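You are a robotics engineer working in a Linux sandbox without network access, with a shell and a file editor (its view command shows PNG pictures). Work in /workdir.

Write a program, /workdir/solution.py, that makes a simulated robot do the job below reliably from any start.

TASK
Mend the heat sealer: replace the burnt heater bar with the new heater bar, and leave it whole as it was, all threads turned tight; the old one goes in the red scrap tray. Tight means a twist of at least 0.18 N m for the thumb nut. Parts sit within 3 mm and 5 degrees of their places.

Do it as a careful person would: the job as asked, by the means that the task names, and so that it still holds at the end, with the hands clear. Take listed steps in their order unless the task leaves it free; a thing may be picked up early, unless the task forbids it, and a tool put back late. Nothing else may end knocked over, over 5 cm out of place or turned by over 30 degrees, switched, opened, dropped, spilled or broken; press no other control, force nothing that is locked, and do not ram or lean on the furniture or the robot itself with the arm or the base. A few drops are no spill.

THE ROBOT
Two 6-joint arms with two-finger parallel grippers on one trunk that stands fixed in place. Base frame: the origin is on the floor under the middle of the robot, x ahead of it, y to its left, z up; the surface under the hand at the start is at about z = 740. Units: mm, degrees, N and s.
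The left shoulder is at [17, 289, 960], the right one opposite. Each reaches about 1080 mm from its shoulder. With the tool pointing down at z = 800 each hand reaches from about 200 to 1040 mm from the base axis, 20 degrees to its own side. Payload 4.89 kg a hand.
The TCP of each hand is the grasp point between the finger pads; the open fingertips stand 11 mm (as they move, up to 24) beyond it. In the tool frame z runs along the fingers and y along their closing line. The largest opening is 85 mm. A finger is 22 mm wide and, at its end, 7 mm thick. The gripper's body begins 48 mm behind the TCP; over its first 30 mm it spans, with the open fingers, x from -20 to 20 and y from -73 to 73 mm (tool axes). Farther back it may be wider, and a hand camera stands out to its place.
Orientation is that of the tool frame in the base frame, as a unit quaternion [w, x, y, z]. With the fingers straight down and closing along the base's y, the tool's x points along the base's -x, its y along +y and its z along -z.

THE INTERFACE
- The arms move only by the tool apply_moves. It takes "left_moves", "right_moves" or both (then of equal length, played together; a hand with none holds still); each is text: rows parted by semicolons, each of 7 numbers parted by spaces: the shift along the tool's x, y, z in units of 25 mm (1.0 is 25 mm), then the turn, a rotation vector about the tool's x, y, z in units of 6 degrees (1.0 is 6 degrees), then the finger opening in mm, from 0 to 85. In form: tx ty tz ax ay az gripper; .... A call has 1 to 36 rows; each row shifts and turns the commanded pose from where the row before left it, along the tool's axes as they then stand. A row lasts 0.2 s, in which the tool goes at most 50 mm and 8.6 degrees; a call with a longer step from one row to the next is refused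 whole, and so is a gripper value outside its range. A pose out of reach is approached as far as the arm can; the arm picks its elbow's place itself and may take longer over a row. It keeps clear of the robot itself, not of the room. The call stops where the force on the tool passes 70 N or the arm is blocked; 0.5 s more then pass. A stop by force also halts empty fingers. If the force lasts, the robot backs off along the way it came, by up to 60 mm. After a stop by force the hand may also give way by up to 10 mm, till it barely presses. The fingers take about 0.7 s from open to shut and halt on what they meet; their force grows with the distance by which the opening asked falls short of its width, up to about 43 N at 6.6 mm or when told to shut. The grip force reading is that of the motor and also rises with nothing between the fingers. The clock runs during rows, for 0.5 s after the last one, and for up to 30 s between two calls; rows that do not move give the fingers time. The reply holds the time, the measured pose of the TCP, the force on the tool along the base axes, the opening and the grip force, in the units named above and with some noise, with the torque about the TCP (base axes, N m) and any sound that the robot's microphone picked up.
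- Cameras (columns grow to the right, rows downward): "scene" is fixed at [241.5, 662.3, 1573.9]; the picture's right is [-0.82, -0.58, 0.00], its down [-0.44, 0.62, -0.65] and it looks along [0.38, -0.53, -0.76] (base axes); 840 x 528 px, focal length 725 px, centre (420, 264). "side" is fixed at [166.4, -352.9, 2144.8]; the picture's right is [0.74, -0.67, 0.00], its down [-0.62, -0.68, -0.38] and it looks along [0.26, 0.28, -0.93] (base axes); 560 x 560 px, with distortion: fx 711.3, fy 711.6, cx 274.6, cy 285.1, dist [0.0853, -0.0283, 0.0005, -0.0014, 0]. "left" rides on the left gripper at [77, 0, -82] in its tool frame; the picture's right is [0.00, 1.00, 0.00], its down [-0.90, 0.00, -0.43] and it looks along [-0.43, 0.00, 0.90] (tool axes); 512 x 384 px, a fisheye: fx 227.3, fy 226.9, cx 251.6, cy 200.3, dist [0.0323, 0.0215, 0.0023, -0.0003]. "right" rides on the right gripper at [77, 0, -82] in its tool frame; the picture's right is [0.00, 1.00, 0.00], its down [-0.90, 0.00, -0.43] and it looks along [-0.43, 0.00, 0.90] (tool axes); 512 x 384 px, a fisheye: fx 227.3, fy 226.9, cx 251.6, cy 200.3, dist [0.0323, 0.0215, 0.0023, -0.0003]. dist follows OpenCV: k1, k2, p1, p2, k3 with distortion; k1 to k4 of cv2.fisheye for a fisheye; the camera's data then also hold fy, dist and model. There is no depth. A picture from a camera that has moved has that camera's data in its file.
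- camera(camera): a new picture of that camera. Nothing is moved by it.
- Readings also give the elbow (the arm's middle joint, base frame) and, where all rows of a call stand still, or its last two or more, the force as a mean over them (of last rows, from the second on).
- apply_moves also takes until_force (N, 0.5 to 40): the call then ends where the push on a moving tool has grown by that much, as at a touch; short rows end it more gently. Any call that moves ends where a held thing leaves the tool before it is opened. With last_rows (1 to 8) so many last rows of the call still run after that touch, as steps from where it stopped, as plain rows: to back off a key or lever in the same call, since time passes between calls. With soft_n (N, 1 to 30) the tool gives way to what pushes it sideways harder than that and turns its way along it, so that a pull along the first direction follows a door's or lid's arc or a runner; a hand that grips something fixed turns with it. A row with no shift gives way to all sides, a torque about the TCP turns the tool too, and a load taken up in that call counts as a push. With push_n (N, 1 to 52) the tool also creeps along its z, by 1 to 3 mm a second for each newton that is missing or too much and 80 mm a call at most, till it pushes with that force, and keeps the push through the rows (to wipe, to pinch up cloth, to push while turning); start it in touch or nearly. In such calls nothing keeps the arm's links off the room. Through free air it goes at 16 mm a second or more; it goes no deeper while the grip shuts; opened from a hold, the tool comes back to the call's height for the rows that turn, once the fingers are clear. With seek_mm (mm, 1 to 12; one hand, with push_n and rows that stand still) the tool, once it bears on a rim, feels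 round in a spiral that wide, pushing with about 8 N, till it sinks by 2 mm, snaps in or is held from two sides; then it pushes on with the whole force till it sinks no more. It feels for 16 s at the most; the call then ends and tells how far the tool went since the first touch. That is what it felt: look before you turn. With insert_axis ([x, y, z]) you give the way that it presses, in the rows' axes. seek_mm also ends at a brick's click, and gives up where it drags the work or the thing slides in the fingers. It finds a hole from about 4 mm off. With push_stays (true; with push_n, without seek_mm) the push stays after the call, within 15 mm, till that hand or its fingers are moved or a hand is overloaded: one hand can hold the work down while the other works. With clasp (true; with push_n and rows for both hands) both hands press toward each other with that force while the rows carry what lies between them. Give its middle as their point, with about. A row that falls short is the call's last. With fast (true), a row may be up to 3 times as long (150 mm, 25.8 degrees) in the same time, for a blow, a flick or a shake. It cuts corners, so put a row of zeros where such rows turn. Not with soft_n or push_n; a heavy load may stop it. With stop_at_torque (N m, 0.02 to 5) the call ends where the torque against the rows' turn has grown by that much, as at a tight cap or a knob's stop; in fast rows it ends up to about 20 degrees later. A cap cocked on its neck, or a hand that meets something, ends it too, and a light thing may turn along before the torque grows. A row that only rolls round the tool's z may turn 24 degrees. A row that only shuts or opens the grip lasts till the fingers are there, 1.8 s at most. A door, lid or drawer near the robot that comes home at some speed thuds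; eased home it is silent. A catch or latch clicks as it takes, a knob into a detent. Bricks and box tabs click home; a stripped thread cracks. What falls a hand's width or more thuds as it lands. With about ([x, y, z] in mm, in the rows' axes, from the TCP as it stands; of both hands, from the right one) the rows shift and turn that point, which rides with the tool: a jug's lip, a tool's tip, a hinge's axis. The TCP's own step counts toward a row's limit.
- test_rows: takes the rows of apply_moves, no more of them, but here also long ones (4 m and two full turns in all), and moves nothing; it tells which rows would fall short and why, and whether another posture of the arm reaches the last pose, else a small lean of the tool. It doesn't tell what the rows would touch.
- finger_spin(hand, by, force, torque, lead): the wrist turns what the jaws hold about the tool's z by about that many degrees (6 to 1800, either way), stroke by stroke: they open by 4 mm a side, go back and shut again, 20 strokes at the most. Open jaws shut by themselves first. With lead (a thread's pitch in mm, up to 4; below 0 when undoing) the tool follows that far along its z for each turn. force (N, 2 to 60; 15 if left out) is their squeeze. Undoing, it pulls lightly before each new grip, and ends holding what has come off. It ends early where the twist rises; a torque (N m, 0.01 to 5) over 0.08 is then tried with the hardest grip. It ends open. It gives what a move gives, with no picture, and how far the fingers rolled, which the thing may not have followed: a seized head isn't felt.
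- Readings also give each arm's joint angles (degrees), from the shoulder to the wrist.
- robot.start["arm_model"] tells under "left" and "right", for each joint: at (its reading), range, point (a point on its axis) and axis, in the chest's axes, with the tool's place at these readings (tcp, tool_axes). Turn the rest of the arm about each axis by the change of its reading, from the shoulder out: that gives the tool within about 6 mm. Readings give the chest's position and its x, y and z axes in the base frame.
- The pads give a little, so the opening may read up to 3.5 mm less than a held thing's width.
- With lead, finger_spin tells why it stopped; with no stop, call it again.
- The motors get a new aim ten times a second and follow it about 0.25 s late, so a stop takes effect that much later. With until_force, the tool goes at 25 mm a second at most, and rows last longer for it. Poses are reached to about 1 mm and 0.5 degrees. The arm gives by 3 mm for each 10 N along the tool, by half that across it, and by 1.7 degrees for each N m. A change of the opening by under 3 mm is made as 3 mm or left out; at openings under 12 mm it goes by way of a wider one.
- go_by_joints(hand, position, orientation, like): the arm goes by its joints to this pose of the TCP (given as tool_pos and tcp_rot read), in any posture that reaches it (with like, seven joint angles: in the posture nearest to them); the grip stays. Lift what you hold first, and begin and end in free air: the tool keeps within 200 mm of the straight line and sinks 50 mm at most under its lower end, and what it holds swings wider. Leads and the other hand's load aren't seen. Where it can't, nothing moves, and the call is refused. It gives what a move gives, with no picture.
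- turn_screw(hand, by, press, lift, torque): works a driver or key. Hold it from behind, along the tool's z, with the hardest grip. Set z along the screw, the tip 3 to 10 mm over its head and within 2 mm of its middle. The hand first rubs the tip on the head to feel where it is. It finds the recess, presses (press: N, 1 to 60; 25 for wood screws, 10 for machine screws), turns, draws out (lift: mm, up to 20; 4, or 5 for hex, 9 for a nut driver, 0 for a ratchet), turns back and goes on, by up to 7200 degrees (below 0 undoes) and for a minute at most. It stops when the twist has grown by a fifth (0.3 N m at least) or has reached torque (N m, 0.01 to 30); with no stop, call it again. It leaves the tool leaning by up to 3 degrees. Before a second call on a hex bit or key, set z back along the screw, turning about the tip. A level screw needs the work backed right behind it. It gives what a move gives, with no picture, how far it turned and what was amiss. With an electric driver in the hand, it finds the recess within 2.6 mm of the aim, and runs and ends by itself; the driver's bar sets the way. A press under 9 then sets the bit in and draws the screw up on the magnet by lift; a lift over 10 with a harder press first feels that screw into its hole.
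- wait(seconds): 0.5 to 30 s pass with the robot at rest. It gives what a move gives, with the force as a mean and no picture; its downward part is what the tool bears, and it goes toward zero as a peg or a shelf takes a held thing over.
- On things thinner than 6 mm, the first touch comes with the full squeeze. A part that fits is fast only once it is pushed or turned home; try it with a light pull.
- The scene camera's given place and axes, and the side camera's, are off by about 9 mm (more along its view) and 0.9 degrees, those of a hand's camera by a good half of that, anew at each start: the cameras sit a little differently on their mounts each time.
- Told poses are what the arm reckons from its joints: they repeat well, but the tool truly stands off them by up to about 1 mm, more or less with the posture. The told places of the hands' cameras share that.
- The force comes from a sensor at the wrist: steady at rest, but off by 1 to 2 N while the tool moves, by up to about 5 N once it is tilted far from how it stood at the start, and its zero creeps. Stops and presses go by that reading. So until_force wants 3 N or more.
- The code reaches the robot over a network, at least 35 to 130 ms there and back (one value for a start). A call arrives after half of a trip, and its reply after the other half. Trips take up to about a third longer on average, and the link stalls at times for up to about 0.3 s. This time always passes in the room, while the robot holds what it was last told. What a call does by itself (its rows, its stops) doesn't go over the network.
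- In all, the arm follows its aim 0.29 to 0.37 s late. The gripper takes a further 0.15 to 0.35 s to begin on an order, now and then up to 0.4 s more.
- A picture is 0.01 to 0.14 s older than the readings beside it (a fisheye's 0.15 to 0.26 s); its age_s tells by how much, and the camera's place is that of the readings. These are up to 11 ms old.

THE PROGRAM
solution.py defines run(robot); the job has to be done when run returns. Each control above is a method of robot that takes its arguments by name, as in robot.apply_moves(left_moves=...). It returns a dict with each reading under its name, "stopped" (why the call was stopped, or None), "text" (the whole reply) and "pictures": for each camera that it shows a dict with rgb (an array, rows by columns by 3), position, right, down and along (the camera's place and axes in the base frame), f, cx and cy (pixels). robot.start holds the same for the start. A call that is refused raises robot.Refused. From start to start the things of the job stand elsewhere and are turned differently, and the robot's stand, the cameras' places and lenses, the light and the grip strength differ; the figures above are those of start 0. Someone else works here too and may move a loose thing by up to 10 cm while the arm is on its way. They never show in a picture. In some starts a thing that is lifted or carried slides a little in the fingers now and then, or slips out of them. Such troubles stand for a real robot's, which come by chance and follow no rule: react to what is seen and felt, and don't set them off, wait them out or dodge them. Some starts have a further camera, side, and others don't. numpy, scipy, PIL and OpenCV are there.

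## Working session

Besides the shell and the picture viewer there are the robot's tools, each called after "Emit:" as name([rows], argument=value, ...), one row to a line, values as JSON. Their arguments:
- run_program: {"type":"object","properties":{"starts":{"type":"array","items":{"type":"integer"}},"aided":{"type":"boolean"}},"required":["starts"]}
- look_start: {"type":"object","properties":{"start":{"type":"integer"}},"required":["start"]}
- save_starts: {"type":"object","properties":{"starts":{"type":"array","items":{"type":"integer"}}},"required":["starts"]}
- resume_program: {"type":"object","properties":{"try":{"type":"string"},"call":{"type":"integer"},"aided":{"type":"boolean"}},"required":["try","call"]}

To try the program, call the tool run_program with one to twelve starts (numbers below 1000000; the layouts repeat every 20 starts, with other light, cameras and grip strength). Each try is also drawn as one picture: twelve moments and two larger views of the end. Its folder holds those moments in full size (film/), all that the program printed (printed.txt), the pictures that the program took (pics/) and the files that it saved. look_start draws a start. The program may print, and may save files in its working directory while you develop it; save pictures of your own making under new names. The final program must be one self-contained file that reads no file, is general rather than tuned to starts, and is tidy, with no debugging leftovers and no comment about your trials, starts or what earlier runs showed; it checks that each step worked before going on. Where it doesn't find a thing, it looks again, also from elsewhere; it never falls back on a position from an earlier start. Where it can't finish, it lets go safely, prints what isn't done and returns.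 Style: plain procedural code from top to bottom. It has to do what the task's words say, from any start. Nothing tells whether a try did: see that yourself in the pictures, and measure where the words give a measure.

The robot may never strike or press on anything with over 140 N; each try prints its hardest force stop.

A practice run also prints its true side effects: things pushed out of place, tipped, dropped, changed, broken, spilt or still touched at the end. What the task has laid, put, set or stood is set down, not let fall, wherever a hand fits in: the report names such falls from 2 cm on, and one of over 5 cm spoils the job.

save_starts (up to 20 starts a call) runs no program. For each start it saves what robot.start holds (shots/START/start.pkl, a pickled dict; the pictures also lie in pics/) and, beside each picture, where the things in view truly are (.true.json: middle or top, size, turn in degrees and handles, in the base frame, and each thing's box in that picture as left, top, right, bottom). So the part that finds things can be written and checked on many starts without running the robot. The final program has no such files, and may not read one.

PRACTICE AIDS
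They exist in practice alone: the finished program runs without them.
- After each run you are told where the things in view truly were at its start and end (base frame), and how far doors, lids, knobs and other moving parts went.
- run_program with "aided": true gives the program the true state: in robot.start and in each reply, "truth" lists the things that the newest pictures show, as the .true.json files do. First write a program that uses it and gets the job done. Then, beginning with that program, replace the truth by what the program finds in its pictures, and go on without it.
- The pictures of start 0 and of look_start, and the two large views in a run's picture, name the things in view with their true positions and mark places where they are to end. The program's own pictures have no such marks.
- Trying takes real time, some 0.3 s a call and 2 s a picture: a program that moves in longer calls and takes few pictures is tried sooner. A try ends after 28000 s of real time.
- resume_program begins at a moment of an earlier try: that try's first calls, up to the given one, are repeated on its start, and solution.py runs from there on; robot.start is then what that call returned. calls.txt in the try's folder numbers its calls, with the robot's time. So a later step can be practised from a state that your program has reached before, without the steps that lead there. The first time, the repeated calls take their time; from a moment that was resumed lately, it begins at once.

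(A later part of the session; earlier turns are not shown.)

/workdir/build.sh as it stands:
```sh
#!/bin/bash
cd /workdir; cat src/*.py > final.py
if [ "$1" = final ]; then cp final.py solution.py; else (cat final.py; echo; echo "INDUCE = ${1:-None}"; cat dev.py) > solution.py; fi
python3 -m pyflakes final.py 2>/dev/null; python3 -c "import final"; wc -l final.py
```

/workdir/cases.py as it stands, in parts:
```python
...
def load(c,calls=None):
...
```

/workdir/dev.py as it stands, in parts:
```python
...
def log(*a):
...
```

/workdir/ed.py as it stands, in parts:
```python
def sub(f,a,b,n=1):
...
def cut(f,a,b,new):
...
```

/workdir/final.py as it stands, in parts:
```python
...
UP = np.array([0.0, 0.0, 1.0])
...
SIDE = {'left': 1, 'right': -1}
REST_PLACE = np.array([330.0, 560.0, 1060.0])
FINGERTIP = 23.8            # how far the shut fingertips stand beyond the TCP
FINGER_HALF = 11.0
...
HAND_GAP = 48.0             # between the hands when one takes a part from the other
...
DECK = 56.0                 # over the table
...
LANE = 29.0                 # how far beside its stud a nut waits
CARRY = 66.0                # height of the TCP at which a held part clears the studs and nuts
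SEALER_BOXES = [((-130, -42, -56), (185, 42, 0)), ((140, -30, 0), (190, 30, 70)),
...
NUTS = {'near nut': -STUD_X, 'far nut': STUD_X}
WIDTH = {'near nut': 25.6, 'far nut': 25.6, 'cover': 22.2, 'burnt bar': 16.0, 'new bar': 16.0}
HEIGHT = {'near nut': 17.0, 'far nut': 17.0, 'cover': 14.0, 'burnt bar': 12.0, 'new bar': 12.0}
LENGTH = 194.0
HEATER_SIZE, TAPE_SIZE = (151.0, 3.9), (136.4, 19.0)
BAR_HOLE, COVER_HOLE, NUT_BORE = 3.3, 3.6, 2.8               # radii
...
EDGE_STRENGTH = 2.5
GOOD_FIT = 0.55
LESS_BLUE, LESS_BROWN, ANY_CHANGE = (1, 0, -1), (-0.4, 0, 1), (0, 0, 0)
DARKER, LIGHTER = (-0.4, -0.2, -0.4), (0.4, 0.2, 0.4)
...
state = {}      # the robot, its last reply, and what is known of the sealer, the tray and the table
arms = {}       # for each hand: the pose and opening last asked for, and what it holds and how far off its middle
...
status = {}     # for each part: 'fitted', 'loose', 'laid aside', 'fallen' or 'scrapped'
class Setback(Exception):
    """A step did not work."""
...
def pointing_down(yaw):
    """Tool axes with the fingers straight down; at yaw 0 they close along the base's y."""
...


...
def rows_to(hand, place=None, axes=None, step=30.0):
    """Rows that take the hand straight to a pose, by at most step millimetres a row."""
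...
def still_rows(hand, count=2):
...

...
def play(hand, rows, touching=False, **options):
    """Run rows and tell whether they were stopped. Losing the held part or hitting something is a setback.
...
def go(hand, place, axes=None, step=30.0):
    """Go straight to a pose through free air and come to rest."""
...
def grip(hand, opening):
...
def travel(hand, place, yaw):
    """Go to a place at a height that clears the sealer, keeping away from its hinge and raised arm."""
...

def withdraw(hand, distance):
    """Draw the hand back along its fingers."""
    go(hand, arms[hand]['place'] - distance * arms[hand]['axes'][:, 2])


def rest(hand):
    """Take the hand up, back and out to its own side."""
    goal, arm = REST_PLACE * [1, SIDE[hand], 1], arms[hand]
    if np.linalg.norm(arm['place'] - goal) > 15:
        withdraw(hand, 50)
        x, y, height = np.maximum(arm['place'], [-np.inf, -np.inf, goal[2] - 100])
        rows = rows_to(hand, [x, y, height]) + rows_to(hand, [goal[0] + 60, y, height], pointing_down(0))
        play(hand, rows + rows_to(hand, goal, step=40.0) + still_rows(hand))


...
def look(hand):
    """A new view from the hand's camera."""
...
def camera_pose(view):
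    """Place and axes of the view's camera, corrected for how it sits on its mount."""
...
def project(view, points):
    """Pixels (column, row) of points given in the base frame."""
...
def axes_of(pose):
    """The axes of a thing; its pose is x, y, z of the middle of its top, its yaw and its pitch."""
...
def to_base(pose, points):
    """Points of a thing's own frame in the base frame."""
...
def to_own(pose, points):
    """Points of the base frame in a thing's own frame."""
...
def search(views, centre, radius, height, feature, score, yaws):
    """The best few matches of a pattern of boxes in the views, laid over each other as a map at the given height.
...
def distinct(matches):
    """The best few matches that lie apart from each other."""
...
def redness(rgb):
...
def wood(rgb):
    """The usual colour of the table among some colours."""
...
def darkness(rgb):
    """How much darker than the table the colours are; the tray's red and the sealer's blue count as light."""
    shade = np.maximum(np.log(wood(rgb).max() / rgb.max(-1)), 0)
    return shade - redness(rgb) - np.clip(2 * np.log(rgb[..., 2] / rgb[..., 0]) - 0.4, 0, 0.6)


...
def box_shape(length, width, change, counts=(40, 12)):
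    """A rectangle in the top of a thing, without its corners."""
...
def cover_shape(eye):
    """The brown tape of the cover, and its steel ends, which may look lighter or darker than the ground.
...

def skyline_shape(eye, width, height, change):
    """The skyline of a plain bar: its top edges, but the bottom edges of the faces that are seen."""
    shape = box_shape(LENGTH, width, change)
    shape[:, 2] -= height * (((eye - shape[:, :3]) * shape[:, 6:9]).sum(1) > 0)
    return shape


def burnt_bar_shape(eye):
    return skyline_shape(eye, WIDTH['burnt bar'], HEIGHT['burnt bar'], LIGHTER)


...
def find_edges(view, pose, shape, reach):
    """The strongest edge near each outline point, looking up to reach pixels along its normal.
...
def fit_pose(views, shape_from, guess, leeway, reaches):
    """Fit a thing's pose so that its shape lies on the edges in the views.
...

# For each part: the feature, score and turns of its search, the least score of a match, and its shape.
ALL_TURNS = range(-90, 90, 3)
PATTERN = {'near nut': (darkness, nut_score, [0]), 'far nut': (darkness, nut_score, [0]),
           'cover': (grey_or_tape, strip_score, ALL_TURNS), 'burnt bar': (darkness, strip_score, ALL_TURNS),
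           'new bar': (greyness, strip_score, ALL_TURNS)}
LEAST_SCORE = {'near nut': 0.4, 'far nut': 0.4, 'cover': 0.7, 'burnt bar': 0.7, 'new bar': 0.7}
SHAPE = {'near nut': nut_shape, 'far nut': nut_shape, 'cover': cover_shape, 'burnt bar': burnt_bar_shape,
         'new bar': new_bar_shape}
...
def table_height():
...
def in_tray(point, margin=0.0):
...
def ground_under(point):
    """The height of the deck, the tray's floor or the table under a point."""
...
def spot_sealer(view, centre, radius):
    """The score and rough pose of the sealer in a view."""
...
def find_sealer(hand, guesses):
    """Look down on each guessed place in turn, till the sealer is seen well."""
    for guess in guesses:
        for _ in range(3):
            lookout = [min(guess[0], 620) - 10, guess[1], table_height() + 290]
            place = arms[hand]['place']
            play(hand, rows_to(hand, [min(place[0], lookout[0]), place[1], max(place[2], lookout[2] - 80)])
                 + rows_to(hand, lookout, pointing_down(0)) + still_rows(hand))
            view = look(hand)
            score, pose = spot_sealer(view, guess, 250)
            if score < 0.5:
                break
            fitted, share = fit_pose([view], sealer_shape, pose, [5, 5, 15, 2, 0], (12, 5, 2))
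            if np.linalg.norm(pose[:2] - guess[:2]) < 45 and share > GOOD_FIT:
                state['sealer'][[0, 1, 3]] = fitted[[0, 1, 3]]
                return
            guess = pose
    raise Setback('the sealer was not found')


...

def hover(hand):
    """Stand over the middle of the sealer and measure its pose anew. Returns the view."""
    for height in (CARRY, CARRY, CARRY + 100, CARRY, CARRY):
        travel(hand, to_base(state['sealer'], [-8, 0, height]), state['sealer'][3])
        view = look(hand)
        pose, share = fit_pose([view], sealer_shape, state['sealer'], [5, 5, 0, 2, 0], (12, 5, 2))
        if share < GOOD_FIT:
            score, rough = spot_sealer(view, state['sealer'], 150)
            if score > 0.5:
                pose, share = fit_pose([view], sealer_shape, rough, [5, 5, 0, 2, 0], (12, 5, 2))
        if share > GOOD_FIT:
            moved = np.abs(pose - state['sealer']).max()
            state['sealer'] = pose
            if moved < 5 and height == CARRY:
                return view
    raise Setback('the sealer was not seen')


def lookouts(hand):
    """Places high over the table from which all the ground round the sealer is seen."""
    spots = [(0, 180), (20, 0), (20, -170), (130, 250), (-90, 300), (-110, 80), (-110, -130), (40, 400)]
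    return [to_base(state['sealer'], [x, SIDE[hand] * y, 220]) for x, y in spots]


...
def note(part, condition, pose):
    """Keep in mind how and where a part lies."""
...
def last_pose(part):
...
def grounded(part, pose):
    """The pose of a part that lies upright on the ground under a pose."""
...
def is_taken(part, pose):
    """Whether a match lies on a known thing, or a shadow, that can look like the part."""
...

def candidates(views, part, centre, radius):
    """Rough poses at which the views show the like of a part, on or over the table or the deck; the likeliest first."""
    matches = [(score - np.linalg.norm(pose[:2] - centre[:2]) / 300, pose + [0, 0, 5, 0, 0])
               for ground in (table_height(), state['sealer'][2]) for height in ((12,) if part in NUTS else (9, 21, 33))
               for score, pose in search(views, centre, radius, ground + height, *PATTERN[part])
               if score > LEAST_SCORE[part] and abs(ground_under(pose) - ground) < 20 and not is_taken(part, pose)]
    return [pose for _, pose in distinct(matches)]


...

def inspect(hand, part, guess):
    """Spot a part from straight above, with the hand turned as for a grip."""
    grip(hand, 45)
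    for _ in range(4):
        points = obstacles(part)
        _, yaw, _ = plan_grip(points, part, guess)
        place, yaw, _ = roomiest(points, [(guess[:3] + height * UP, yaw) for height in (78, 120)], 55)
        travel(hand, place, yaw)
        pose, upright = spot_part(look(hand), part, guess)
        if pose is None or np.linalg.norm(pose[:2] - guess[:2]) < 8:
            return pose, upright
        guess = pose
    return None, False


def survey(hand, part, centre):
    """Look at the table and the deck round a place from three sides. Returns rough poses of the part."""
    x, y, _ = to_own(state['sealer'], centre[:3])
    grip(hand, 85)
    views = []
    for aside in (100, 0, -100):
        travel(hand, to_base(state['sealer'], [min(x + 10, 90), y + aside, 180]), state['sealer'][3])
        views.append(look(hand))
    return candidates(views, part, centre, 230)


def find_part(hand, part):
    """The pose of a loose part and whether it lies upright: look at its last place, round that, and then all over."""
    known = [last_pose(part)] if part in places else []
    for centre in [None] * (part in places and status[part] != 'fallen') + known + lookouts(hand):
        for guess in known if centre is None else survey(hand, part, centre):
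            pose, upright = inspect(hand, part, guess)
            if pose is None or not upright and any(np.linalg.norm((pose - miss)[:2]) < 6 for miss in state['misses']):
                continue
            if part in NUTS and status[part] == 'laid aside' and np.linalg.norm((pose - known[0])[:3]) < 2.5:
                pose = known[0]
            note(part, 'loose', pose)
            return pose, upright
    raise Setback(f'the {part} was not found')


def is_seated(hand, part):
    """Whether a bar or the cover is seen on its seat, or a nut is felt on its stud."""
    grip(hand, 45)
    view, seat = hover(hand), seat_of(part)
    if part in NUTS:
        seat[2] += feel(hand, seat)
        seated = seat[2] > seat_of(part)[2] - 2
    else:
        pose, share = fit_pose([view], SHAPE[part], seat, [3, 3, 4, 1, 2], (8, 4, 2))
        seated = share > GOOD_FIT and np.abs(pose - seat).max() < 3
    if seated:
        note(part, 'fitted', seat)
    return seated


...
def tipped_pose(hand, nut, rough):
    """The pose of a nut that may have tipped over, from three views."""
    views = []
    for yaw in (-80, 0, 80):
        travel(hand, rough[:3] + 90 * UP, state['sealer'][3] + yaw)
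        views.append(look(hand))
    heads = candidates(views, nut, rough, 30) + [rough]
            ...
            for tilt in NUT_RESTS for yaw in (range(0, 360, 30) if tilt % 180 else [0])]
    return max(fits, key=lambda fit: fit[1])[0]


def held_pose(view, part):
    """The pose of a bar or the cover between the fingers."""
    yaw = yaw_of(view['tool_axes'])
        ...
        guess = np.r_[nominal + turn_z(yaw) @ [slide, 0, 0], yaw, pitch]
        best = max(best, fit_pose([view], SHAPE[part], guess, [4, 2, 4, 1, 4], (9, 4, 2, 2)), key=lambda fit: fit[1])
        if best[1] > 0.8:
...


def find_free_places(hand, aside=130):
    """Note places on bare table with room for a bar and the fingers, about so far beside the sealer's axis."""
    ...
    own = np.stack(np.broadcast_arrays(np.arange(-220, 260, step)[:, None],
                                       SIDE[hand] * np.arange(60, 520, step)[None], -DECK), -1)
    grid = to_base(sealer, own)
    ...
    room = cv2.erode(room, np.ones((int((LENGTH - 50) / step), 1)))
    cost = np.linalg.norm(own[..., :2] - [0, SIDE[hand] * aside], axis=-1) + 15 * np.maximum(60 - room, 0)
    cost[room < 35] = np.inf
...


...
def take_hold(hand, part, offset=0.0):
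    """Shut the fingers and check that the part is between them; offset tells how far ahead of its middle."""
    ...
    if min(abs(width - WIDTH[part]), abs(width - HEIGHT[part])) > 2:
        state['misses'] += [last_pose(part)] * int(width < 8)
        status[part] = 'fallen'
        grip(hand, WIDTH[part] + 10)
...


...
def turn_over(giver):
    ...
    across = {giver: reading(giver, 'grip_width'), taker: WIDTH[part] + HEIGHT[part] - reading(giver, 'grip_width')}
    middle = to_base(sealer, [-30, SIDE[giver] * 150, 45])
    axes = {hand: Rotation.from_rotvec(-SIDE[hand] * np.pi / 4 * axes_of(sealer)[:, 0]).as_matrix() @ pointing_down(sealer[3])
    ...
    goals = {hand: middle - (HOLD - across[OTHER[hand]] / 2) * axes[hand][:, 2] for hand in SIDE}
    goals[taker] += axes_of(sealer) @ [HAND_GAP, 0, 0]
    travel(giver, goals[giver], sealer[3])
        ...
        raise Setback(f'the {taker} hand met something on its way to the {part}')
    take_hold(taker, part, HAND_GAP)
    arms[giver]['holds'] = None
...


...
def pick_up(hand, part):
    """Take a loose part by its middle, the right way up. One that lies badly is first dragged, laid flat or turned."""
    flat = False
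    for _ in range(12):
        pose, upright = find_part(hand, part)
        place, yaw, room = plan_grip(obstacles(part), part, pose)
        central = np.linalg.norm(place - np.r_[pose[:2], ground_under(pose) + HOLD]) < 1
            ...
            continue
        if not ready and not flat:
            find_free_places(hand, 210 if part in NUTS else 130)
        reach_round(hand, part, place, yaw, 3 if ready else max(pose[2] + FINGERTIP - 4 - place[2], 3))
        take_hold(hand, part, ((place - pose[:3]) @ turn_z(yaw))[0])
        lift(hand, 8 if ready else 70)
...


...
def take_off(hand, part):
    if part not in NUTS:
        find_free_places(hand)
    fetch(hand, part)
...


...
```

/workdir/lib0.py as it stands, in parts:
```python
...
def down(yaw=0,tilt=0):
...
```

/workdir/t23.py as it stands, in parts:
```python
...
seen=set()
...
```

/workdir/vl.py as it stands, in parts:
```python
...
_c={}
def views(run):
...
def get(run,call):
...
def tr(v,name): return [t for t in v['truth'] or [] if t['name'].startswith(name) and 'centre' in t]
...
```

```bash
cd /workdir; cat > t27.py <<'E'
from vl import *
for run,c in (('021_start15',229),('021_start15',529),('021_start11',202),('016_start0',309),('021_start15',668),('021_start7',396),('019_start13',372)):
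    v=get(run,c)
    s,_=F.fit_pose([v],F.sealer_shape,F.state['sealer'],[5,5,0,2,0],(12,5,2))
    seat=np.r_[s[:2],s[2]+14,s[3],0]
    for d,re in (([0,0,0,0,0],(8,4,2)),([0,0,1,0,0],(3,2)),([0,0,2,0,0],(4,2))):
        p,sh=F.fit_pose([v],F.cover_shape,seat+d,[3,3,4,1,2],re)
        shp=F.cover_shape(F.to_own(p,F.camera_pose(v)[0])); f,n,g=F.find_edges(v,p,shp,2); gap=((F.project(v,F.to_base(p,shp[:,:3]))-f)*n).sum(1)
        hit=g&(np.abs(gap)<1); tape=shp[:,9]!=0; cross=np.abs(shp[:,4])>.7
        print(run,c,p-seat,round(sh,2),[ '%d/%d'%((hit&m).sum(),m.sum()) for m in (tape&cross,tape&~cross,~tape&cross,~tape&~cross)], 'tape gap',np.median(gap[tape&~cross]).round(2), 'nogood',(~g&tape&~cross).sum())
E
python3 t27.py
```

```text
021_start15 229 [ 0.17  0.42  2.8  -0.02  1.38] 0.55 ['24/24', '11/40', '29/32', '35/40'] tape gap -1.34 nogood 0
021_start15 229 [ 0.17  0.43  2.81 -0.01  1.37] 0.55 ['24/24', '11/40', '29/32', '35/40'] tape gap -1.34 nogood 0
021_start15 229 [ 0.17  0.41  2.8  -0.02  1.38] 0.55 ['24/24', '11/40', '29/32', '35/40'] tape gap -1.34 nogood 0
021_start15 529 [-0.42  0.52  2.23 -0.09  1.18] 0.59 ['24/24', '14/40', '25/32', '38/40'] tape gap -1.27 nogood 0
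021_start15 529 [-0.42  0.52  2.24 -0.09  1.19] 0.59 ['24/24', '14/40', '25/32', '38/40'] tape gap -1.26 nogood 0
021_start15 529 [-0.42  0.52  2.24 -0.09  1.19] 0.59 ['24/24', '14/40', '25/32', '38/40'] tape gap -1.27 nogood 0
021_start11 202 [-0.35  0.24  2.8  -0.12  1.74] 0.59 ['24/24', '14/40', '21/32', '36/40'] tape gap -1.26 nogood 0
021_start11 202 [-0.35  0.24  2.8  -0.12  1.74] 0.59 ['24/24', '14/40', '21/32', '36/40'] tape gap -1.26 nogood 0
021_start11 202 [-0.35  0.24  2.8  -0.12  1.75] 0.59 ['24/24', '14/40', '21/32', '36/40'] tape gap -1.26 nogood 0
016_start0 309 [-0.22  0.25  2.26  0.06  1.09] 0.78 ['24/24', '26/40', '23/32', '36/40'] tape gap -0.6 nogood 0
016_start0 309 [-0.22  0.19  2.24  0.02  1.1 ] 0.78 ['24/24', '26/40', '23/32', '36/40'] tape gap -0.53 nogood 0
016_start0 309 [-0.23  0.23  2.26  0.05  1.09] 0.78 ['24/24', '26/40', '23/32', '36/40'] tape gap -0.6 nogood 0
021_start15 668 [ 0.16 -0.52  1.04 -0.04  1.72] 0.46 ['0/24', '40/40', '26/32', '13/40'] tape gap -0.19 nogood 0
021_start15 668 [ 0.18 -0.52  1.01 -0.02  1.7 ] 0.43 ['0/24', '40/40', '26/32', '13/40'] tape gap -0.21 nogood 0
021_start15 668 [ 0.17 -0.52  1.07 -0.04  1.77] 0.45 ['0/24', '40/40', '26/32', '13/40'] tape gap -0.19 nogood 0
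021_start7 396 [ 0.45 -0.05  1.37  0.21  1.42] 0.46 ['0/24', '40/40', '26/32', '11/40'] tape gap -0.2 nogood 0
021_start7 396 [ 0.48 -0.14  1.4   0.11  1.45] 0.46 ['0/24', '40/40', '26/32', '10/40'] tape gap -0.15 nogood 0
021_start7 396 [ 0.43 -0.09  1.21  0.16  1.29] 0.46 ['0/24', '40/40', '26/32', '9/40'] tape gap -0.25 nogood 0
019_start13 372 [ 0.45 -0.23 -0.87 -0.19  0.58] 0.46 ['0/24', '39/40', '26/32', '15/40'] tape gap -0.17 nogood 0
019_start13 372 [ 0.45 -0.25 -0.94 -0.21  0.56] 0.45 ['0/24', '39/40', '26/32', '17/40'] tape gap -0.17 nogood 0
019_start13 372 [ 0.46 -0.28 -0.93 -0.24  0.58] 0.46 ['0/24', '39/40', '25/32', '16/40'] tape gap -0.17 nogood 0
```

```bash
cd /workdir; cat > t28.py <<'E'
from vl import *
import glob,re,os,vl,collections
R=collections.defaultdict(list)
for d in sorted(glob.glob('runs/01[6-9]_*')+glob.glob('runs/02*_*')):
    if not os.path.exists(d+'/views.pkl'): continue
    run=d[5:]; n=0
    for l in open(d+'/log.txt'):
        m=re.match(r'\[(\d+) t\d+\] +(is_seated \(\w+, cover\) -> \w+|held_pose \(view, cover\) -> \[(.*)\]|spot_part \(view, cover, .*-> \(\[(.*)\], True\))',l)
        if not m or int(m[1]) not in views(run): continue
        v=get(run,int(m[1])); t=tr(v,'jaw')
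        if m[2].startswith('is_'):
            s=F.state['sealer']; g=np.r_[s[:2],s[2]+14,s[3],0]; lee=[3,3,4,1,2]
            kind='seat' if t and np.linalg.norm(np.array(t[0]['centre'])-[*s[:2],802.5])<4 else 'notseat'
        elif m[3]: g=np.array(m[3].split(),float); lee=[4,2,4,1,4]; kind='held'
        else: g=np.array(m[4].split(),float); lee=[5,5,0,3,0]; kind='table'
        ref=None
        for w in (19,18.6,18.3):
            F.TAPE_SIZE=(136.4,w); p,sh=F.fit_pose([v],F.cover_shape,g,lee,(8,4,2))
            if ref is None: ref=p
            if kind!='notseat' or np.abs(p-g).max()<4: R[kind,w].append((sh,*(p-ref)))
    vl._c.clear()
for k in sorted(R):
    a=np.array(R[k]); print(k,len(a),np.percentile(a[:,0],[0,10,50,100]),'shift mean',a[:,1:].mean(0),'max',np.abs(a[:,1:]).max(0))
E
python3 t28.py
```

```text
('held', 18.3) 18 [0.52 0.63 0.76 0.93] shift mean [-0.11  0.08  0.72  0.03  0.05] max [1.13 0.21 5.8  0.14 3.37]
('held', 18.6) 18 [0.56 0.72 0.85 0.98] shift mean [-0.07  0.02  0.5   0.01  0.07] max [0.64 0.07 3.45 0.03 2.01]
('held', 19) 18 [0.62 0.74 0.84 0.93] shift mean [0. 0. 0. 0. 0.] max [0. 0. 0. 0. 0.]
('notseat', 18.3) 12 [0.29 0.29 0.35 0.39] shift mean [ 0.35 -0.13  2.49 -0.13  1.66] max [0.61 0.88 3.   0.89 2.07]
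('notseat', 18.6) 13 [0.25 0.33 0.36 0.45] shift mean [ 0.19 -0.14  1.46 -0.15  0.98] max [0.4  0.96 2.31 1.17 1.63]
('notseat', 19) 18 [0.3  0.32 0.41 0.46] shift mean [0. 0. 0. 0. 0.] max [0. 0. 0. 0. 0.]
('seat', 18.3) 20 [0.48 0.5  0.86 0.92] shift mean [-0.06 -0.02  0.48 -0.01  0.28] max [0.14 0.22 0.82 0.11 0.46]
('seat', 18.6) 20 [0.52 0.53 0.87 0.92] shift mean [-0.04 -0.02  0.32 -0.01  0.19] max [0.09 0.16 0.52 0.09 0.29]
('seat', 19) 20 [0.55 0.59 0.86 0.92] shift mean [0. 0. 0. 0. 0.] max [0. 0. 0. 0. 0.]
('table', 18.3) 51 [0.4  0.45 0.92 0.98] shift mean [ 0.   -0.02  0.    0.01  0.  ] max [0.03 0.31 0.   0.09 0.  ]
('table', 18.6) 51 [0.46 0.54 0.92 0.99] shift mean [-0.   -0.03  0.    0.    0.  ] max [0.03 0.29 0.   0.08 0.  ]
('table', 19) 51 [0.56 0.58 0.92 0.99] shift mean [0. 0. 0. 0. 0.] max [0. 0. 0. 0. 0.]
```

```bash
cd /workdir; sed -i 's/for w in (19,18.6,18.3)/for w in (19,19.3,19.6,19.9)/' t28.py; python3 t28.py
```

```text
('held', 19) 18 [0.62 0.74 0.84 0.93] shift mean [0. 0. 0. 0. 0.] max [0. 0. 0. 0. 0.]
('held', 19.3) 18 [0.66 0.78 0.84 0.93] shift mean [ 0.02 -0.   -0.3  -0.   -0.05] max [0.31 0.08 1.82 0.05 1.07]
('held', 19.6) 18 [0.67 0.72 0.84 0.91] shift mean [ 0.03  0.02 -0.48  0.   -0.09] max [0.45 0.27 2.74 0.18 1.62]
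('held', 19.9) 18 [0.59 0.66 0.8  0.88] shift mean [ 0.03  0.06 -0.6   0.02 -0.07] max [0.64 0.3  4.13 0.17 2.39]
('notseat', 19) 18 [0.3  0.32 0.41 0.46] shift mean [0. 0. 0. 0. 0.] max [0. 0. 0. 0. 0.]
('notseat', 19.3) 19 [0.3  0.32 0.41 0.48] shift mean [-0.18 -0.01 -1.25 -0.02 -0.83] max [0.57 0.45 2.37 0.54 1.69]
('notseat', 19.6) 20 [0.32 0.34 0.42 0.48] shift mean [-0.34  0.04 -2.4   0.04 -1.62] max [0.95 0.89 3.86 1.08 2.87]
('notseat', 19.9) 17 [0.34 0.38 0.41 0.48] shift mean [-0.48  0.02 -3.51  0.01 -2.35] max [1.08 0.58 5.8  1.23 3.62]
('seat', 19) 20 [0.55 0.59 0.86 0.92] shift mean [0. 0. 0. 0. 0.] max [0. 0. 0. 0. 0.]
('seat', 19.3) 20 [0.66 0.7  0.86 0.92] shift mean [ 0.02  0.02 -0.26  0.01 -0.15] max [0.06 0.09 0.38 0.04 0.22]
('seat', 19.6) 20 [0.77 0.79 0.86 0.92] shift mean [ 0.04  0.04 -0.47  0.01 -0.28] max [0.12 0.17 0.66 0.06 0.39]
('seat', 19.9) 20 [0.75 0.79 0.87 0.9 ] shift mean [ 0.05  0.06 -0.62  0.01 -0.37] max [0.15 0.24 0.88 0.07 0.5 ]
('table', 19) 51 [0.56 0.58 0.92 0.99] shift mean [0. 0. 0. 0. 0.] max [0. 0. 0. 0. 0.]
('table', 19.3) 51 [0.59 0.66 0.92 0.99] shift mean [-0.    0.03  0.    0.    0.  ] max [0.02 0.15 0.   0.08 0.  ]
('table', 19.6) 51 [0.64 0.76 0.9  0.99] shift mean [-0.    0.06  0.    0.01  0.  ] max [0.02 0.23 0.   0.1  0.  ]
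('table', 19.9) 51 [0.64 0.74 0.89 0.98] shift mean [-0.    0.09  0.    0.01  0.  ] max [0.03 0.27 0.   0.14 0.  ]
```

```bash
cd /workdir; cat t23.py; cat ed.py; cat cases.py | head -30
```

```text
from cases import *
import sys,time
seen=set()
for c in cases():
    t=c['truth']
    if not t: continue
    key=(c['run'],c['part'],t['tilt']//10,tuple(np.round(np.array(t['centre'])/15)))
    if key in seen or (sys.argv[1]=='nut')!=(c['part'] in F.NUTS): continue
    seen.add(key); V=load(c,c['calls'][:3]); part=c['part']; ce=np.array(t['centre'])
    for k in F.places: F.places[k]=np.r_[F.places[k],0,0]
    centre=F.last_pose(part); t0=time.time()
    tops=[g+h for g in (740,796) for h in (14,26,38)]
    M=F.distinct([(s,p+[0,0,5,0,0]) for top in tops for s,p in F.search(V,centre,230,top-5,*F.PATTERN[part]) if s>F.LEAST_SCORE[part] and 0<top-F.ground_under(p)<56 and not F.is_taken(part,p)])
    def d(p):
        e=(p[:3]-np.r_[ce[:2],t['foot_top_z'][1]])@F.turn_z(p[3])
        return '%s'%e.round().astype(int) if np.linalg.norm(e[:2])<20 else 'at%s'%F.to_own(F.state['sealer'],p[:3]).round().astype(int)
    print(c['id'],part[:3],'t%d'%t['tilt'],F.to_own(F.state['sealer'],ce).round().astype(int),' '.join('%.2f%s'%(s,d(p)) for s,p in M[:2]),len(M))
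print(time.time()-t0)
def sub(f,a,b,n=1):
    s=open(f).read(); assert s.count(a)>=1,(f,a); open(f,'w').write(s.replace(a,b) if n==0 else s.replace(a,b,n))
def cut(f,a,b,new):
    s=open(f).read(); i=s.index(a); j=s.index(b,i); open(f,'w').write(s[:i]+new+s[j:])
H,A,V,Fd,Ha,S=['/workdir/src/'+x for x in '00_head.py 05_arms.py 10_vision.py 20_find.py 30_handle.py 40_steps.py'.split()]
from vl import *
import glob
def cases(pattern='017_*'):
    out=[]
    for r in sorted(glob.glob('runs/'+pattern)):
        for i,c in enumerate(pickle.load(open(r+'/cases.pkl','rb'))):
            c['run']=r[5:]; c['id']=r.split('start')[1]+'.%d'%i; out.append(c)
    return out
def load(c,calls=None):
    V=[get(c['run'],k) for k in (calls or c['calls'])]
    F.places.clear(); F.places.update({k:(v if len(v)==5 else np.r_[v,0,0]) if getattr(F,'POSE5',0) else v for k,v in c['places'].items()}); F.status.clear(); F.status.update(c['status'])
    F.state.pop('tray',None)
    if c['tray'] is not None: F.state['tray']=c['tray']
    return V
```

```bash
cd /workdir; cat > t29.py <<'E'
from vl import *
import glob,re,os,vl,sys
from multiprocessing import Pool
old=F.darkness
def clamp(rgb): return np.maximum(old(rgb),0)
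def side(e): return F.skyline_shape(e,12,16,F.LIGHTER)
def job(d):
    run=d[5:]; out=[]; seen=set()
    for c in views(run):
        v=get(run,c); t=tr(v,'bur'); ty=[x for x in v['truth'] or [] if x['name'].startswith('red') and 'centre' in x]
        if not t or v['opening']<40 or v['opening']>50: continue
        ce=np.array(t[0]['centre'],float)
        if np.linalg.norm(ce[:2]-v['tool_place'][:2])>70 or np.linalg.norm(ce[:2]-F.state['sealer'][:2])<5: continue
        key=tuple((ce/5).round())+tuple((v['tool_place']/20).round())
        if key in seen: continue
        seen.add(key); F.state['tray']=np.r_[F.to_base(F.state['sealer'],[10,260,-41]),0,0]
        F.status.update({'cover':'fallen','new bar':'fallen'}); r=[]
        for f in (old,clamp):
            F.PATTERN['burnt bar']=(f,F.strip_score,F.ALL_TURNS)
            M=F.distinct([(s,p) for g in (740,796) for h in (9,21,33) for s,p in F.search([v],v['tool_place'],90,g+h,*F.PATTERN['burnt bar']) if abs(F.ground_under(p)-g)<20 and not F.is_taken('burnt bar',p)])
            good=[(s,p) for s,p in M if np.linalg.norm(p[:2]-ce[:2])<20]; bad=[s for s,p in M if abs(F.to_own(good[0][1],p[:3])[1])>15] if good else [s for s,p in M]
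            r+=[good[0][0] if good else 0,max(bad+[0])]
        sh=[0,0]
        if good:
            g=F.grounded('burnt bar',good[0][1]); sh=[F.fit_pose([v],s,g+[0,0,z,0,0],[5,5,0,3,0],(7,4,2))[1] for s,z in ((F.burnt_bar_shape,0),(side,4))]
        out.append((run,c,F.in_tray(ce),t[0]['tilt'],ce[2],np.array(r),np.array(sh)))
    return out
if __name__=='__main__':
    D=[d for d in sorted(glob.glob('runs/01[6-9]_*')+glob.glob('runs/02*_*')) if os.path.exists(d+'/views.pkl')]
    R=sum(Pool(4).map(job,D),[]); pickle.dump(R,open('tmp/t29.pkl','wb'))
    print(len(R))
    for r in R:
        if min(r[5][0],r[5][2])<1.0 or r[5][1]>0.7 or r[5][3]>0.6 or r[6].max()<0.6: print(*r)
E
nproc; time python3 t29.py | cut -c1-120 | head -80
```

```text
2
76
019_start10 374 False 90 748.0 [1.19 1.   1.   0.79] [0.46 0.97]
019_start10 404 False 90 748.0 [1.14 0.99 1.04 0.78] [0.42 0.97]
019_start10 411 False 90 748.0 [1.   0.72 0.98 0.79] [0.5 1. ]
019_start10 416 False 90 748.0 [1.14 0.94 0.94 0.73] [0.38 0.99]
019_start10 436 False 90 748.0 [1.14 0.91 0.91 0.68] [0.42 1.  ]
019_start10 448 False 90 748.0 [0.93 0.83 0.93 0.72] [0.46 0.93]
019_start10 468 False 90 748.0 [0.   0.25 0.   0.15] [0 0]
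019_start10 486 False 90 748.0 [0.72 0.24 0.72 0.19] [0.44 0.  ]
019_start10 542 False 90 748.0 [0.79 0.23 0.79 0.17] [0.06 0.18]
019_start10 546 False 90 748.0 [1.55 0.89 1.55 0.94] [0.28 1.  ]
019_start10 608 True 90 752.0 [2.74 0.24 1.56 0.08] [0.38 0.57]
019_start15 342 False 90 748.0 [1.16 0.35 1.16 0.3 ] [0.42 0.38]
019_start2 355 True 0 750.0 [3.08 0.15 1.69 0.11] [0.5  0.46]
019_start6 242 True 0 750.0 [3.1  0.39 1.95 0.26] [0.5  0.34]
019_start7 254 True 0 750.0 [2.97 0.19 1.82 0.14] [0.54 0.44]
019_start7 288 True 0 750.0 [3.14 0.14 1.9  0.09] [0.5  0.46]
021_start11 278 True 0 750.0 [2.63 0.17 1.86 0.06] [0.4  0.44]
021_start15 581 True 0 750.0 [2.79 0.33 1.81 0.  ] [0.29 0.47]
021_start17 414 True 0 750.0 [2.93 0.19 1.83 0.12] [0.5  0.45]
021_start3 302 False 0 802.0 [1.72 0.74 1.35 0.64] [0.8  0.46]
021_start4 251 False 21 816.0 [1.88 0.   1.61 0.  ] [0.5  0.31]
021_start4 261 False 21 816.0 [2.01 0.54 1.69 0.  ] [0.19 0.33]
021_start4 291 False 90 748.0 [1.35 1.23 1.19 0.81] [0.17 0.08]
021_start4 293 False 90 748.0 [0.   1.45 0.   1.14] [0 0]
021_start4 300 False 90 748.0 [0.18 1.15 0.18 0.7 ] [0.07 0.03]
021_start4 310 False 90 748.0 [0.   1.4  0.   1.09] [0 0]
021_start4 340 False 90 748.0 [0.29 0.65 0.   1.08] [0 0]
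021_start4 352 False 90 748.0 [1.31 1.38 1.15 0.91] [0.17 0.89]
021_start4 359 False 90 748.0 [0.   1.45 0.   1.13] [0 0]
021_start4 382 False 90 748.0 [1.28 1.69 1.14 1.24] [0.08 0.88]
021_start4 433 False 90 748.0 [1.28 1.39 1.12 1.02] [0.17 0.  ]
021_start4 453 False 90 748.0 [1.33 1.26 1.18 0.82] [0.04 0.79]
021_start4 460 False 90 748.0 [0.   1.44 0.   1.14] [0 0]
021_start4 469 False 90 748.0 [1.27 1.38 1.12 1.06] [0.12 1.  ]
021_start4 500 False 90 748.0 [1.28 1.56 1.13 1.17] [0.17 0.71]
021_start4 538 False 90 748.0 [0.   1.37 0.29 1.09] [0.19 0.16]
021_start4 685 False 90 748.0 [0.98 1.38 0.85 1.09] [0.56 0.97]
021_start4 750 False 90 748.0 [1.01 1.37 0.86 1.01] [0.58 1.  ]
021_start4 812 False 90 748.0 [0.95 1.36 0.83 1.04] [0.55 0.99]
021_start4 855 False 90 748.0 [1.26 0.   1.15 0.  ] [0.17 0.29]
021_start4 962 False 90 748.0 [0.   1.44 0.   1.14] [0 0]
021_start4 1028 False 90 748.0 [1.27 1.37 1.12 0.99] [0.42 1.  ]
021_start4 1052 False 90 748.0 [0.   1.4  0.   1.11] [0 0]
021_start4 1192 True 90 752.0 [2.8  0.19 1.63 0.1 ] [0.4  0.53]
021_start6 285 False 0 746.0 [1.89 0.   1.64 0.  ] [0.51 0.36]
021_start6 293 False 0 746.0 [1.39 0.78 1.39 0.59] [0.89 0.5 ]
021_start7 237 True 0 750.0 [3.05 0.14 1.83 0.15] [0.54 0.39]
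021_start7 281 True 90 752.0 [2.64 0.2  1.59 0.06] [0.46 0.56]
021_start7 315 True 90 752.0 [2.74 0.2  1.68 0.07] [0.34 0.57]
021_start9 274 True 0 750.0 [2.93 0.25 1.75 0.19] [0.5 0.5]
real	2m1.119s
user	3m12.439s
sys	0m6.507s
```

```bash
cd /workdir; cat > t30.py <<'E'
import pickle,numpy as np,final as F
from scipy.spatial.transform import Rotation as R
from scipy.optimize import least_squares
np.set_printoptions(precision=0,suppress=True,linewidth=170)
M=pickle.load(open('shots/3/start.pkl','rb'))['arm_model']
def fk(h,q):
    m=M[h]; T=np.eye(4); pts=[]
    for p,ax,at,a in zip(m['point'],m['axis'],m['at'],q):
        p=np.array(p); pts.append((T@np.r_[p,1])[:3])
        r=R.from_rotvec(np.radians(a-at)*np.array(ax)).as_matrix(); A=np.eye(4);A[:3,:3]=r;A[:3,3]=p-r@p; T=T@A
    return np.array(pts)+[0,0,960],(T@np.r_[m['tcp'],1])[:3]+[0,0,960],T[:3,:3]@np.array(m['tool_axes']).T
def ik(h,p,ax):
    f=lambda q:np.r_[fk(h,q)[1]-p,200*R.from_matrix(fk(h,q)[2].T@ax).as_rotvec()]
    r=least_squares(f,M[h]['at']); return r.x,r.cost
def gap(h,p,ax,c):
    q,cost=ik(h,p,ax); P,t,_=fk(h,q); chain=np.vstack([P[3:],t]); pts=np.vstack([np.linspace(a,b,12) for a,b in zip(chain,chain[1:])])
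    arm=np.linspace([165,0,50],[330,0,320],30)+c
    return '%s e%3.0f w%4.0f g%3.0f%s'%(h[0],q[3],q[5],np.linalg.norm(pts[:,None]-arm,axis=-1).min(),'!' if cost>1 else '')
print('the touch',gap('left',np.array([566,-241,775]),F.pointing_down(0),[430,-100,796]))
for c in ([430,-100,796],[580,-100,796],[430,0,796],[580,0,796],[430,50,796],[580,50,796],[580,100,796]):
  side=1 if c[1]<25 else -1
  for x,y in ((0,130),(70,190)) if side<0 else ((0,130),):
    mid=np.array(c)+[x,side*y,45]; o=[]
    for h,dx in (('left',-48),('right',0),('left',0),('right',-48)):
        ax=R.from_rotvec(-F.SIDE[h]*np.pi/4*np.array([1,0,0])).as_matrix()@F.pointing_down(0)
        o.append(gap(h,mid-18*ax[:,2]+[dx,0,0],ax,c)+' / '+gap(h,mid+[dx,0,-75],F.pointing_down(0),c))
    print(c[:2],x,' | '.join(o[:2]))
E
python3 t30.py
```

```text
the touch l e 55 w  90 g104
[430, -100] 0 l e143 w  46 g257 / l e123 w  90 g250 | r e131 w  48 g187 / r e110 w  90 g210
[580, -100] 0 l e121 w  46 g257 / l e105 w  90 g250 | r e109 w  47 g187 / r e 90 w  90 g210
[430, 0] 0 l e148 w  45 g257 / l e135 w  90 g250 | r e119 w  52 g187 / r e 95 w  90 g210
[580, 0] 0 l e126 w  45 g257 / l e115 w  90 g250 | r e 99 w  49 g187 / r e 75 w  90 g210
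[430, 50] 0 l e131 w  51 g231 / l e108 w  90 g250 | r e139 w  45 g218 / r e124 w  90 g210
[430, 50] 70 l e115 w  52 g194 / l e 91 w  90 g196 | r e131 w  45 g224 / r e120 w  90 g212
[580, 50] 0 l e112 w  48 g231 / l e 90 w  90 g250 | r e117 w  45 g218 / r e103 w  90 g210
[580, 50] 70 l e-95 w  49 g194 / l e 70 w  90 g214 | r e107 w  45 g224 / r e 97 w  90 g212
[580, 100] 0 l e117 w  47 g231 / l e 97 w  90 g250 | r e114 w  46 g218 / r e 98 w  90 g210
[580, 100] 70 l e100 w  48 g194 / l e 78 w  90 g221 | r e105 w  45 g224 / r e 93 w  90 g212
```

```bash
cd /workdir; cat > /tmp/e.py <<'E'
from ed import *
sub(H,"(136.4, 19.0)","(136.4, 19.5)")
sub(H,"REST_PLACE = np.array([330.0, 560.0, 1060.0])\n","REST_PLACE = np.array([330.0, 560.0, 1060.0])     # of the left hand; the right one's mirrors it\nARM_FOOT = np.array([60.0, 420.0])\nEASY_REACH = 820.0          # from the arm's foot, with the elbow still bent\n")
sub(H,"GOOD_FIT = 0.55\n","GOOD_FIT, HALF_HIDDEN_FIT = 0.55, 0.35\n")
sub(A,'''def withdraw(hand, distance):
    """Draw the hand back along its fingers."""
    go(hand, arms[hand]['place'] - distance * arms[hand]['axes'][:, 2])
''','''def within_reach(hand, place):
    """A place, drawn toward the arm's foot if the arm would have to stretch for it."""
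    foot = ARM_FOOT * [1, SIDE[hand]]
    return np.r_[foot + (place[:2] - foot) * min(EASY_REACH / np.linalg.norm(place[:2] - foot), 1), place[2]]


def withdraw(hand, distance):
    """Draw the hand back along its fingers."""
    play(hand, rows_to(hand, arms[hand]['place'] - distance * arms[hand]['axes'][:, 2]) + still_rows(hand))
''')
sub(A,"x, y, height = np.maximum(arm['place'], [-np.inf, -np.inf, goal[2] - 100])","x, y, height = np.maximum(within_reach(hand, arm['place']), [-np.inf, -np.inf, goal[2] - 100])")
sub(V,'''    shade = np.maximum(np.log(wood(rgb).max() / rgb.max(-1)), 0)
    return shade - redness(rgb) - np.clip(2 * np.log(rgb[..., 2] / rgb[..., 0]) - 0.4, 0, 0.6)
''','''    shade = np.log(wood(rgb).max() / rgb.max(-1))
    return np.maximum(shade - redness(rgb) - np.clip(2 * np.log(rgb[..., 2] / rgb[..., 0]) - 0.4, 0, 0.6), 0)
''')
sub(V,'''    return skyline_shape(eye, WIDTH['burnt bar'], HEIGHT['burnt bar'], LIGHTER)
''','''    return skyline_shape(eye, WIDTH['burnt bar'], HEIGHT['burnt bar'])


def tipped_bar_shape(eye):
    return skyline_shape(eye, HEIGHT['burnt bar'], WIDTH['burnt bar'])
''')
sub(V,'''def skyline_shape(eye, width, height, change):
    """The skyline of a plain bar: its top edges, but the bottom edges of the faces that are seen."""
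    shape = box_shape(LENGTH, width, change)
''','''def skyline_shape(eye, width, height):
    """The skyline of a dark bar: its top edges, but the bottom edges of the faces that are seen."""
    shape = box_shape(LENGTH, width, LIGHTER)
''')
cut(Fd,"def hover(hand):","def lookouts(hand):",'''def hover(hand):
    """Stand over the middle of the sealer and measure its pose anew; a fallen part may hide an edge. Returns the view."""
    for height in (CARRY, CARRY, CARRY + 100, CARRY, CARRY):
        travel(hand, to_base(state['sealer'], [-8, 0, height]), state['sealer'][3])
        view = look(hand)
        pose, share = fit_pose([view], sealer_shape, state['sealer'], [5, 5, 0, 2, 0], (12, 5, 2))
        if share < GOOD_FIT:
            score, rough = spot_sealer(view, state['sealer'], 150)
            if score > 0.5:
                pose, share = best_fit([(pose, share), fit_pose([view], sealer_shape, rough, [5, 5, 0, 2, 0], (12, 5, 2))])
        if share > HALF_HIDDEN_FIT:
            moved = np.abs(pose - state['sealer']).max()
            state['sealer'] = pose
            if moved < 5 and height == CARRY:
                return view
    raise Setback('the sealer was not seen')


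''')
sub(V,'''# For each part: the feature''','''def best_fit(fits):
    return max(fits, key=lambda fit: fit[1])


# For each part: the feature''')
sub(Fd,"return [to_base(state['sealer'], [x, SIDE[hand] * y, 220]) for x, y in spots]","return [within_reach(hand, to_base(state['sealer'], [x, SIDE[hand] * y, 220])) for x, y in spots]")
cut(Fd,"def candidates(","def inspect(",'''def coincide(pose, other):
    """Whether two rough poses stand for the same thing."""
    x, y, _ = to_own(other, pose[:3])
    return abs(x) < 45 and abs(y) < 13 and abs(np.sin(np.radians(pose[3] - other[3]))) < 0.12


def candidates(views, part, centre, radius):
    """Rough poses at which the views show the like of a part, on or over the table or the deck; the likeliest first.

    A place where the fingers have found nothing counts for less.
    """
    matches = []
    for ground in (table_height(), state['sealer'][2]):
        for height in (12,) if part in NUTS else (9, 21, 33):
            for score, pose in search(views, centre, radius, ground + height, *PATTERN[part]):
                score -= 0.5 * sum(coincide(pose, miss) for miss in state['misses'])
                if score > LEAST_SCORE[part] and abs(ground_under(pose) - ground) < 20 and not is_taken(part, pose):
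                    matches.append((score - np.linalg.norm(pose[:2] - centre[:2]) / 300, pose + [0, 0, 5, 0, 0]))
    return [pose for _, pose in distinct(matches)]


def upright_pose(view, part, guesses):
    """The exact pose of a part if it lies upright on the ground at one of the guesses, or else None.

    The burnt bar has no right way up, so it may also lie on its side.
    """
    leeway = [5, 5, 0, 0 if part in NUTS else 3, 0]
    stances = [(SHAPE[part], 0), (tipped_bar_shape, WIDTH[part] - HEIGHT[part])][:2 if part == 'burnt bar' else 1]
    pose, share = best_fit(fit_pose([view], shape, grounded(part, guess) + [0, 0, rise, 0, 0], leeway, reaches)
                           for guess in guesses for shape, rise in stances for reaches in ((7, 4, 2), (16, 7, 4, 2)))
    return pose if share > GOOD_FIT else None


def spot_part(view, part, guess):
    """The pose of a part near a guess, or None, and whether it lies upright. Only then is the pose exact."""
    roughs = candidates([view], part, guess, 90)
    pose = upright_pose(view, part, [guess] + roughs)
    if pose is not None:
        return pose, True
    for rough in roughs:
        others = [upright_pose(view, other, [rough, last_pose(other)])
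                  for other in ('cover', 'new bar') if other != part and other in places and part not in NUTS]
        if not any(other is not None and coincide(rough, other) for other in others):
            return rough, False
    return None, False


''')
sub(Fd,"travel(hand, to_base(state['sealer'], [min(x + 10, 90), y + aside, 180]), state['sealer'][3])","travel(hand, within_reach(hand, to_base(state['sealer'], [min(x + 10, 90), y + aside, 180])), state['sealer'][3])")
cut(Fd,"def find_part(","def is_seated(",'''def likely_places(hand, part):
    """Yield rough poses to try for a part: its last one, then what is seen round that, and then all over."""
    if part in places:
        if status[part] != 'fallen':
            yield last_pose(part)
        yield from survey(hand, part, last_pose(part))
    for lookout in lookouts(hand):
        yield from survey(hand, part, lookout)


def find_part(hand, part):
    """The pose of a loose part, and whether it lies upright. A nut still is best known from how it was set down."""
    for guess in likely_places(hand, part):
        pose, upright = inspect(hand, part, guess)
        if pose is not None:
            if part in NUTS and status[part] == 'laid aside' and np.linalg.norm((pose - last_pose(part))[:3]) < 2.5:
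                pose = last_pose(part)
            note(part, 'loose', pose)
            return pose, upright
    state['misses'] = []
    raise Setback(f'the {part} was not found')


''')
sub(Fd,"A nut still is best known from how it was set down.","A nut that hasn't moved is where it was set down.")
sub(Fd,"np.abs(pose - seat).max() < 3","np.abs(pose - seat).max() < 4")
sub(Fd,"    return max(fits, key=lambda fit: fit[1])[0]","    return best_fit(fits)[0]")
sub(Fd,"best = max(best, fit_pose([view], SHAPE[part], guess, [4, 2, 4, 1, 4], (9, 4, 2, 2)), key=lambda fit: fit[1])","best = best_fit([best, fit_pose([view], SHAPE[part], guess, [4, 2, 4, 1, 4], (9, 4, 2, 2))])")
cut(Fd,"def find_free_places(","    view = look(hand)\n    own",'''def find_free_places(hand, aside):
    """Note places on bare table with room for a bar and the fingers, about so far to the left of the sealer's axis."""
    sealer, side, step = state['sealer'], np.sign(aside), 4.0
    grip(hand, 85)
    travel(hand, within_reach(hand, to_base(sealer, [0, side * 180, 220])), sealer[3])
''')
sub(Fd,"SIDE[hand] * np.arange(60, 520, step)[None]","side * np.arange(60, 520, step)[None]")
sub(Fd,"[0, SIDE[hand] * aside]","[0, aside]")
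sub(H,"CARRY = 66.0","ASIDE = 130.0               # how far beside the sealer's axis a bar or the cover waits\nCARRY = 66.0")
sub(S,"find_free_places(hand)","find_free_places(hand, SIDE[hand] * ASIDE)",0)
sub(Ha,'''        if not ready and not flat:
            find_free_places(hand, 210 if part in NUTS else 130)
''','''        if not ready and not flat:
            shared_side = 1 if state['sealer'][1] < 25 else -1
            find_free_places(hand, SIDE[hand] * (ASIDE + 80) if part in NUTS else shared_side * ASIDE)
''')
sub(Ha,"middle = to_base(sealer, [-30, SIDE[giver] * 150, 45])","middle = state['free'][0] + (DECK + 45) * UP")
sub(Ha,"goals[taker] += axes_of(sealer) @ [HAND_GAP, 0, 0]","goals[taker] -= axes_of(sealer) @ [HAND_GAP, 0, 0]")
sub(Ha,"take_hold(taker, part, HAND_GAP)","take_hold(taker, part, -HAND_GAP)")
sub(Ha,'''        state['misses'] += [last_pose(part)] * int(width < 8)
''','''        if width < 8:
            state['misses'].append(last_pose(part))
''')
sub(Ha,'''    """Take a loose part by its middle, the right way up. One that lies badly is first dragged, laid flat or turned."""''','''    """Take a loose part by its middle, the right way up.

    One that lies badly is first dragged clear, laid flat on the table and turned. For a bar or the cover
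    that takes both hands, so it is done on that side of the sealer which both reach well.
    """''')
E
python3 /tmp/e.py; ./build.sh final; grep -n "go(hand\|go(giver\|go(taker" src/*.py | wc -l; python3 t23.py nut | cut -c1-100
```

```text
1516 final.py
20
1.15 nea t180 [  3 -68 -48] 0.65[ 5 -2 -3] 1
1.16 nea t0 [  2 -58 -48] 0.64[-3  3 21] 1
1.17 far t42 [-67 -67 -45] 0.94[  0   1 -14] 1
11.4 nea t180 [  9 -58 -48] 1.05[-2  3  9] 1
13.16 nea t90 [-21 -58 -43] 0.89[-2  4  7] 1
13.17 nea t90 [-23 -69 -43] 0.83[ -1  -2 -14] 1
13.18 nea t90 [ 20 -57 -43] 0.86[-5  3 -1] 1
13.19 far t180 [ -2 -56 -48] 0.50[ 2  8 -3] 1
2.12 nea t180 [ -49 -174  -34] 0.97[ 4 -4 -4] 1
2.13 nea t180 [ -4 -96 -48] 1.08[ 2 -4 -3] 1
6.15 nea t0 [  16 -112  -48] 0.92[ 2 -3 -3] 1
6.16 nea t180 [  11 -136  -48] 1.08[ 4 -3 -3] 1
6.17 far t180 [ -84 -193  -48] 0.87[ 3  1 -3] 1
6.18 far t180 [ 16 -82 -36] 0.82[  5  -3 -15] 1
7.10 far t0 [ -4 -77 -48] 0.81at[  20 -106  -42] 0.54[ 6  1 -3] 3
7.11 far t0 [  14 -107  -40] 1.33at[  16 -202  -42] 0.88[ 2 -2  2] 4
8.13 nea t180 [ -22 -262  -48] 1.31[ 4  0 -3] 0.87[-2 18 21] 2
8.14 nea t123 [ 10 -56 -41] 1.32[ 0  1 -7] 1
8.15 far t29 [  19 -136  -45] 1.33[  4  -3 -11] 1
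8.16 far t43 [  16 -116  -32] 1.08[-2  4 -4] 1
0.7632474899291992
```

```bash
cd /workdir; ./build.sh "dict(most=2, strip=0.45, nut=0.0, seed=2)"
```

```text
1516 final.py
```

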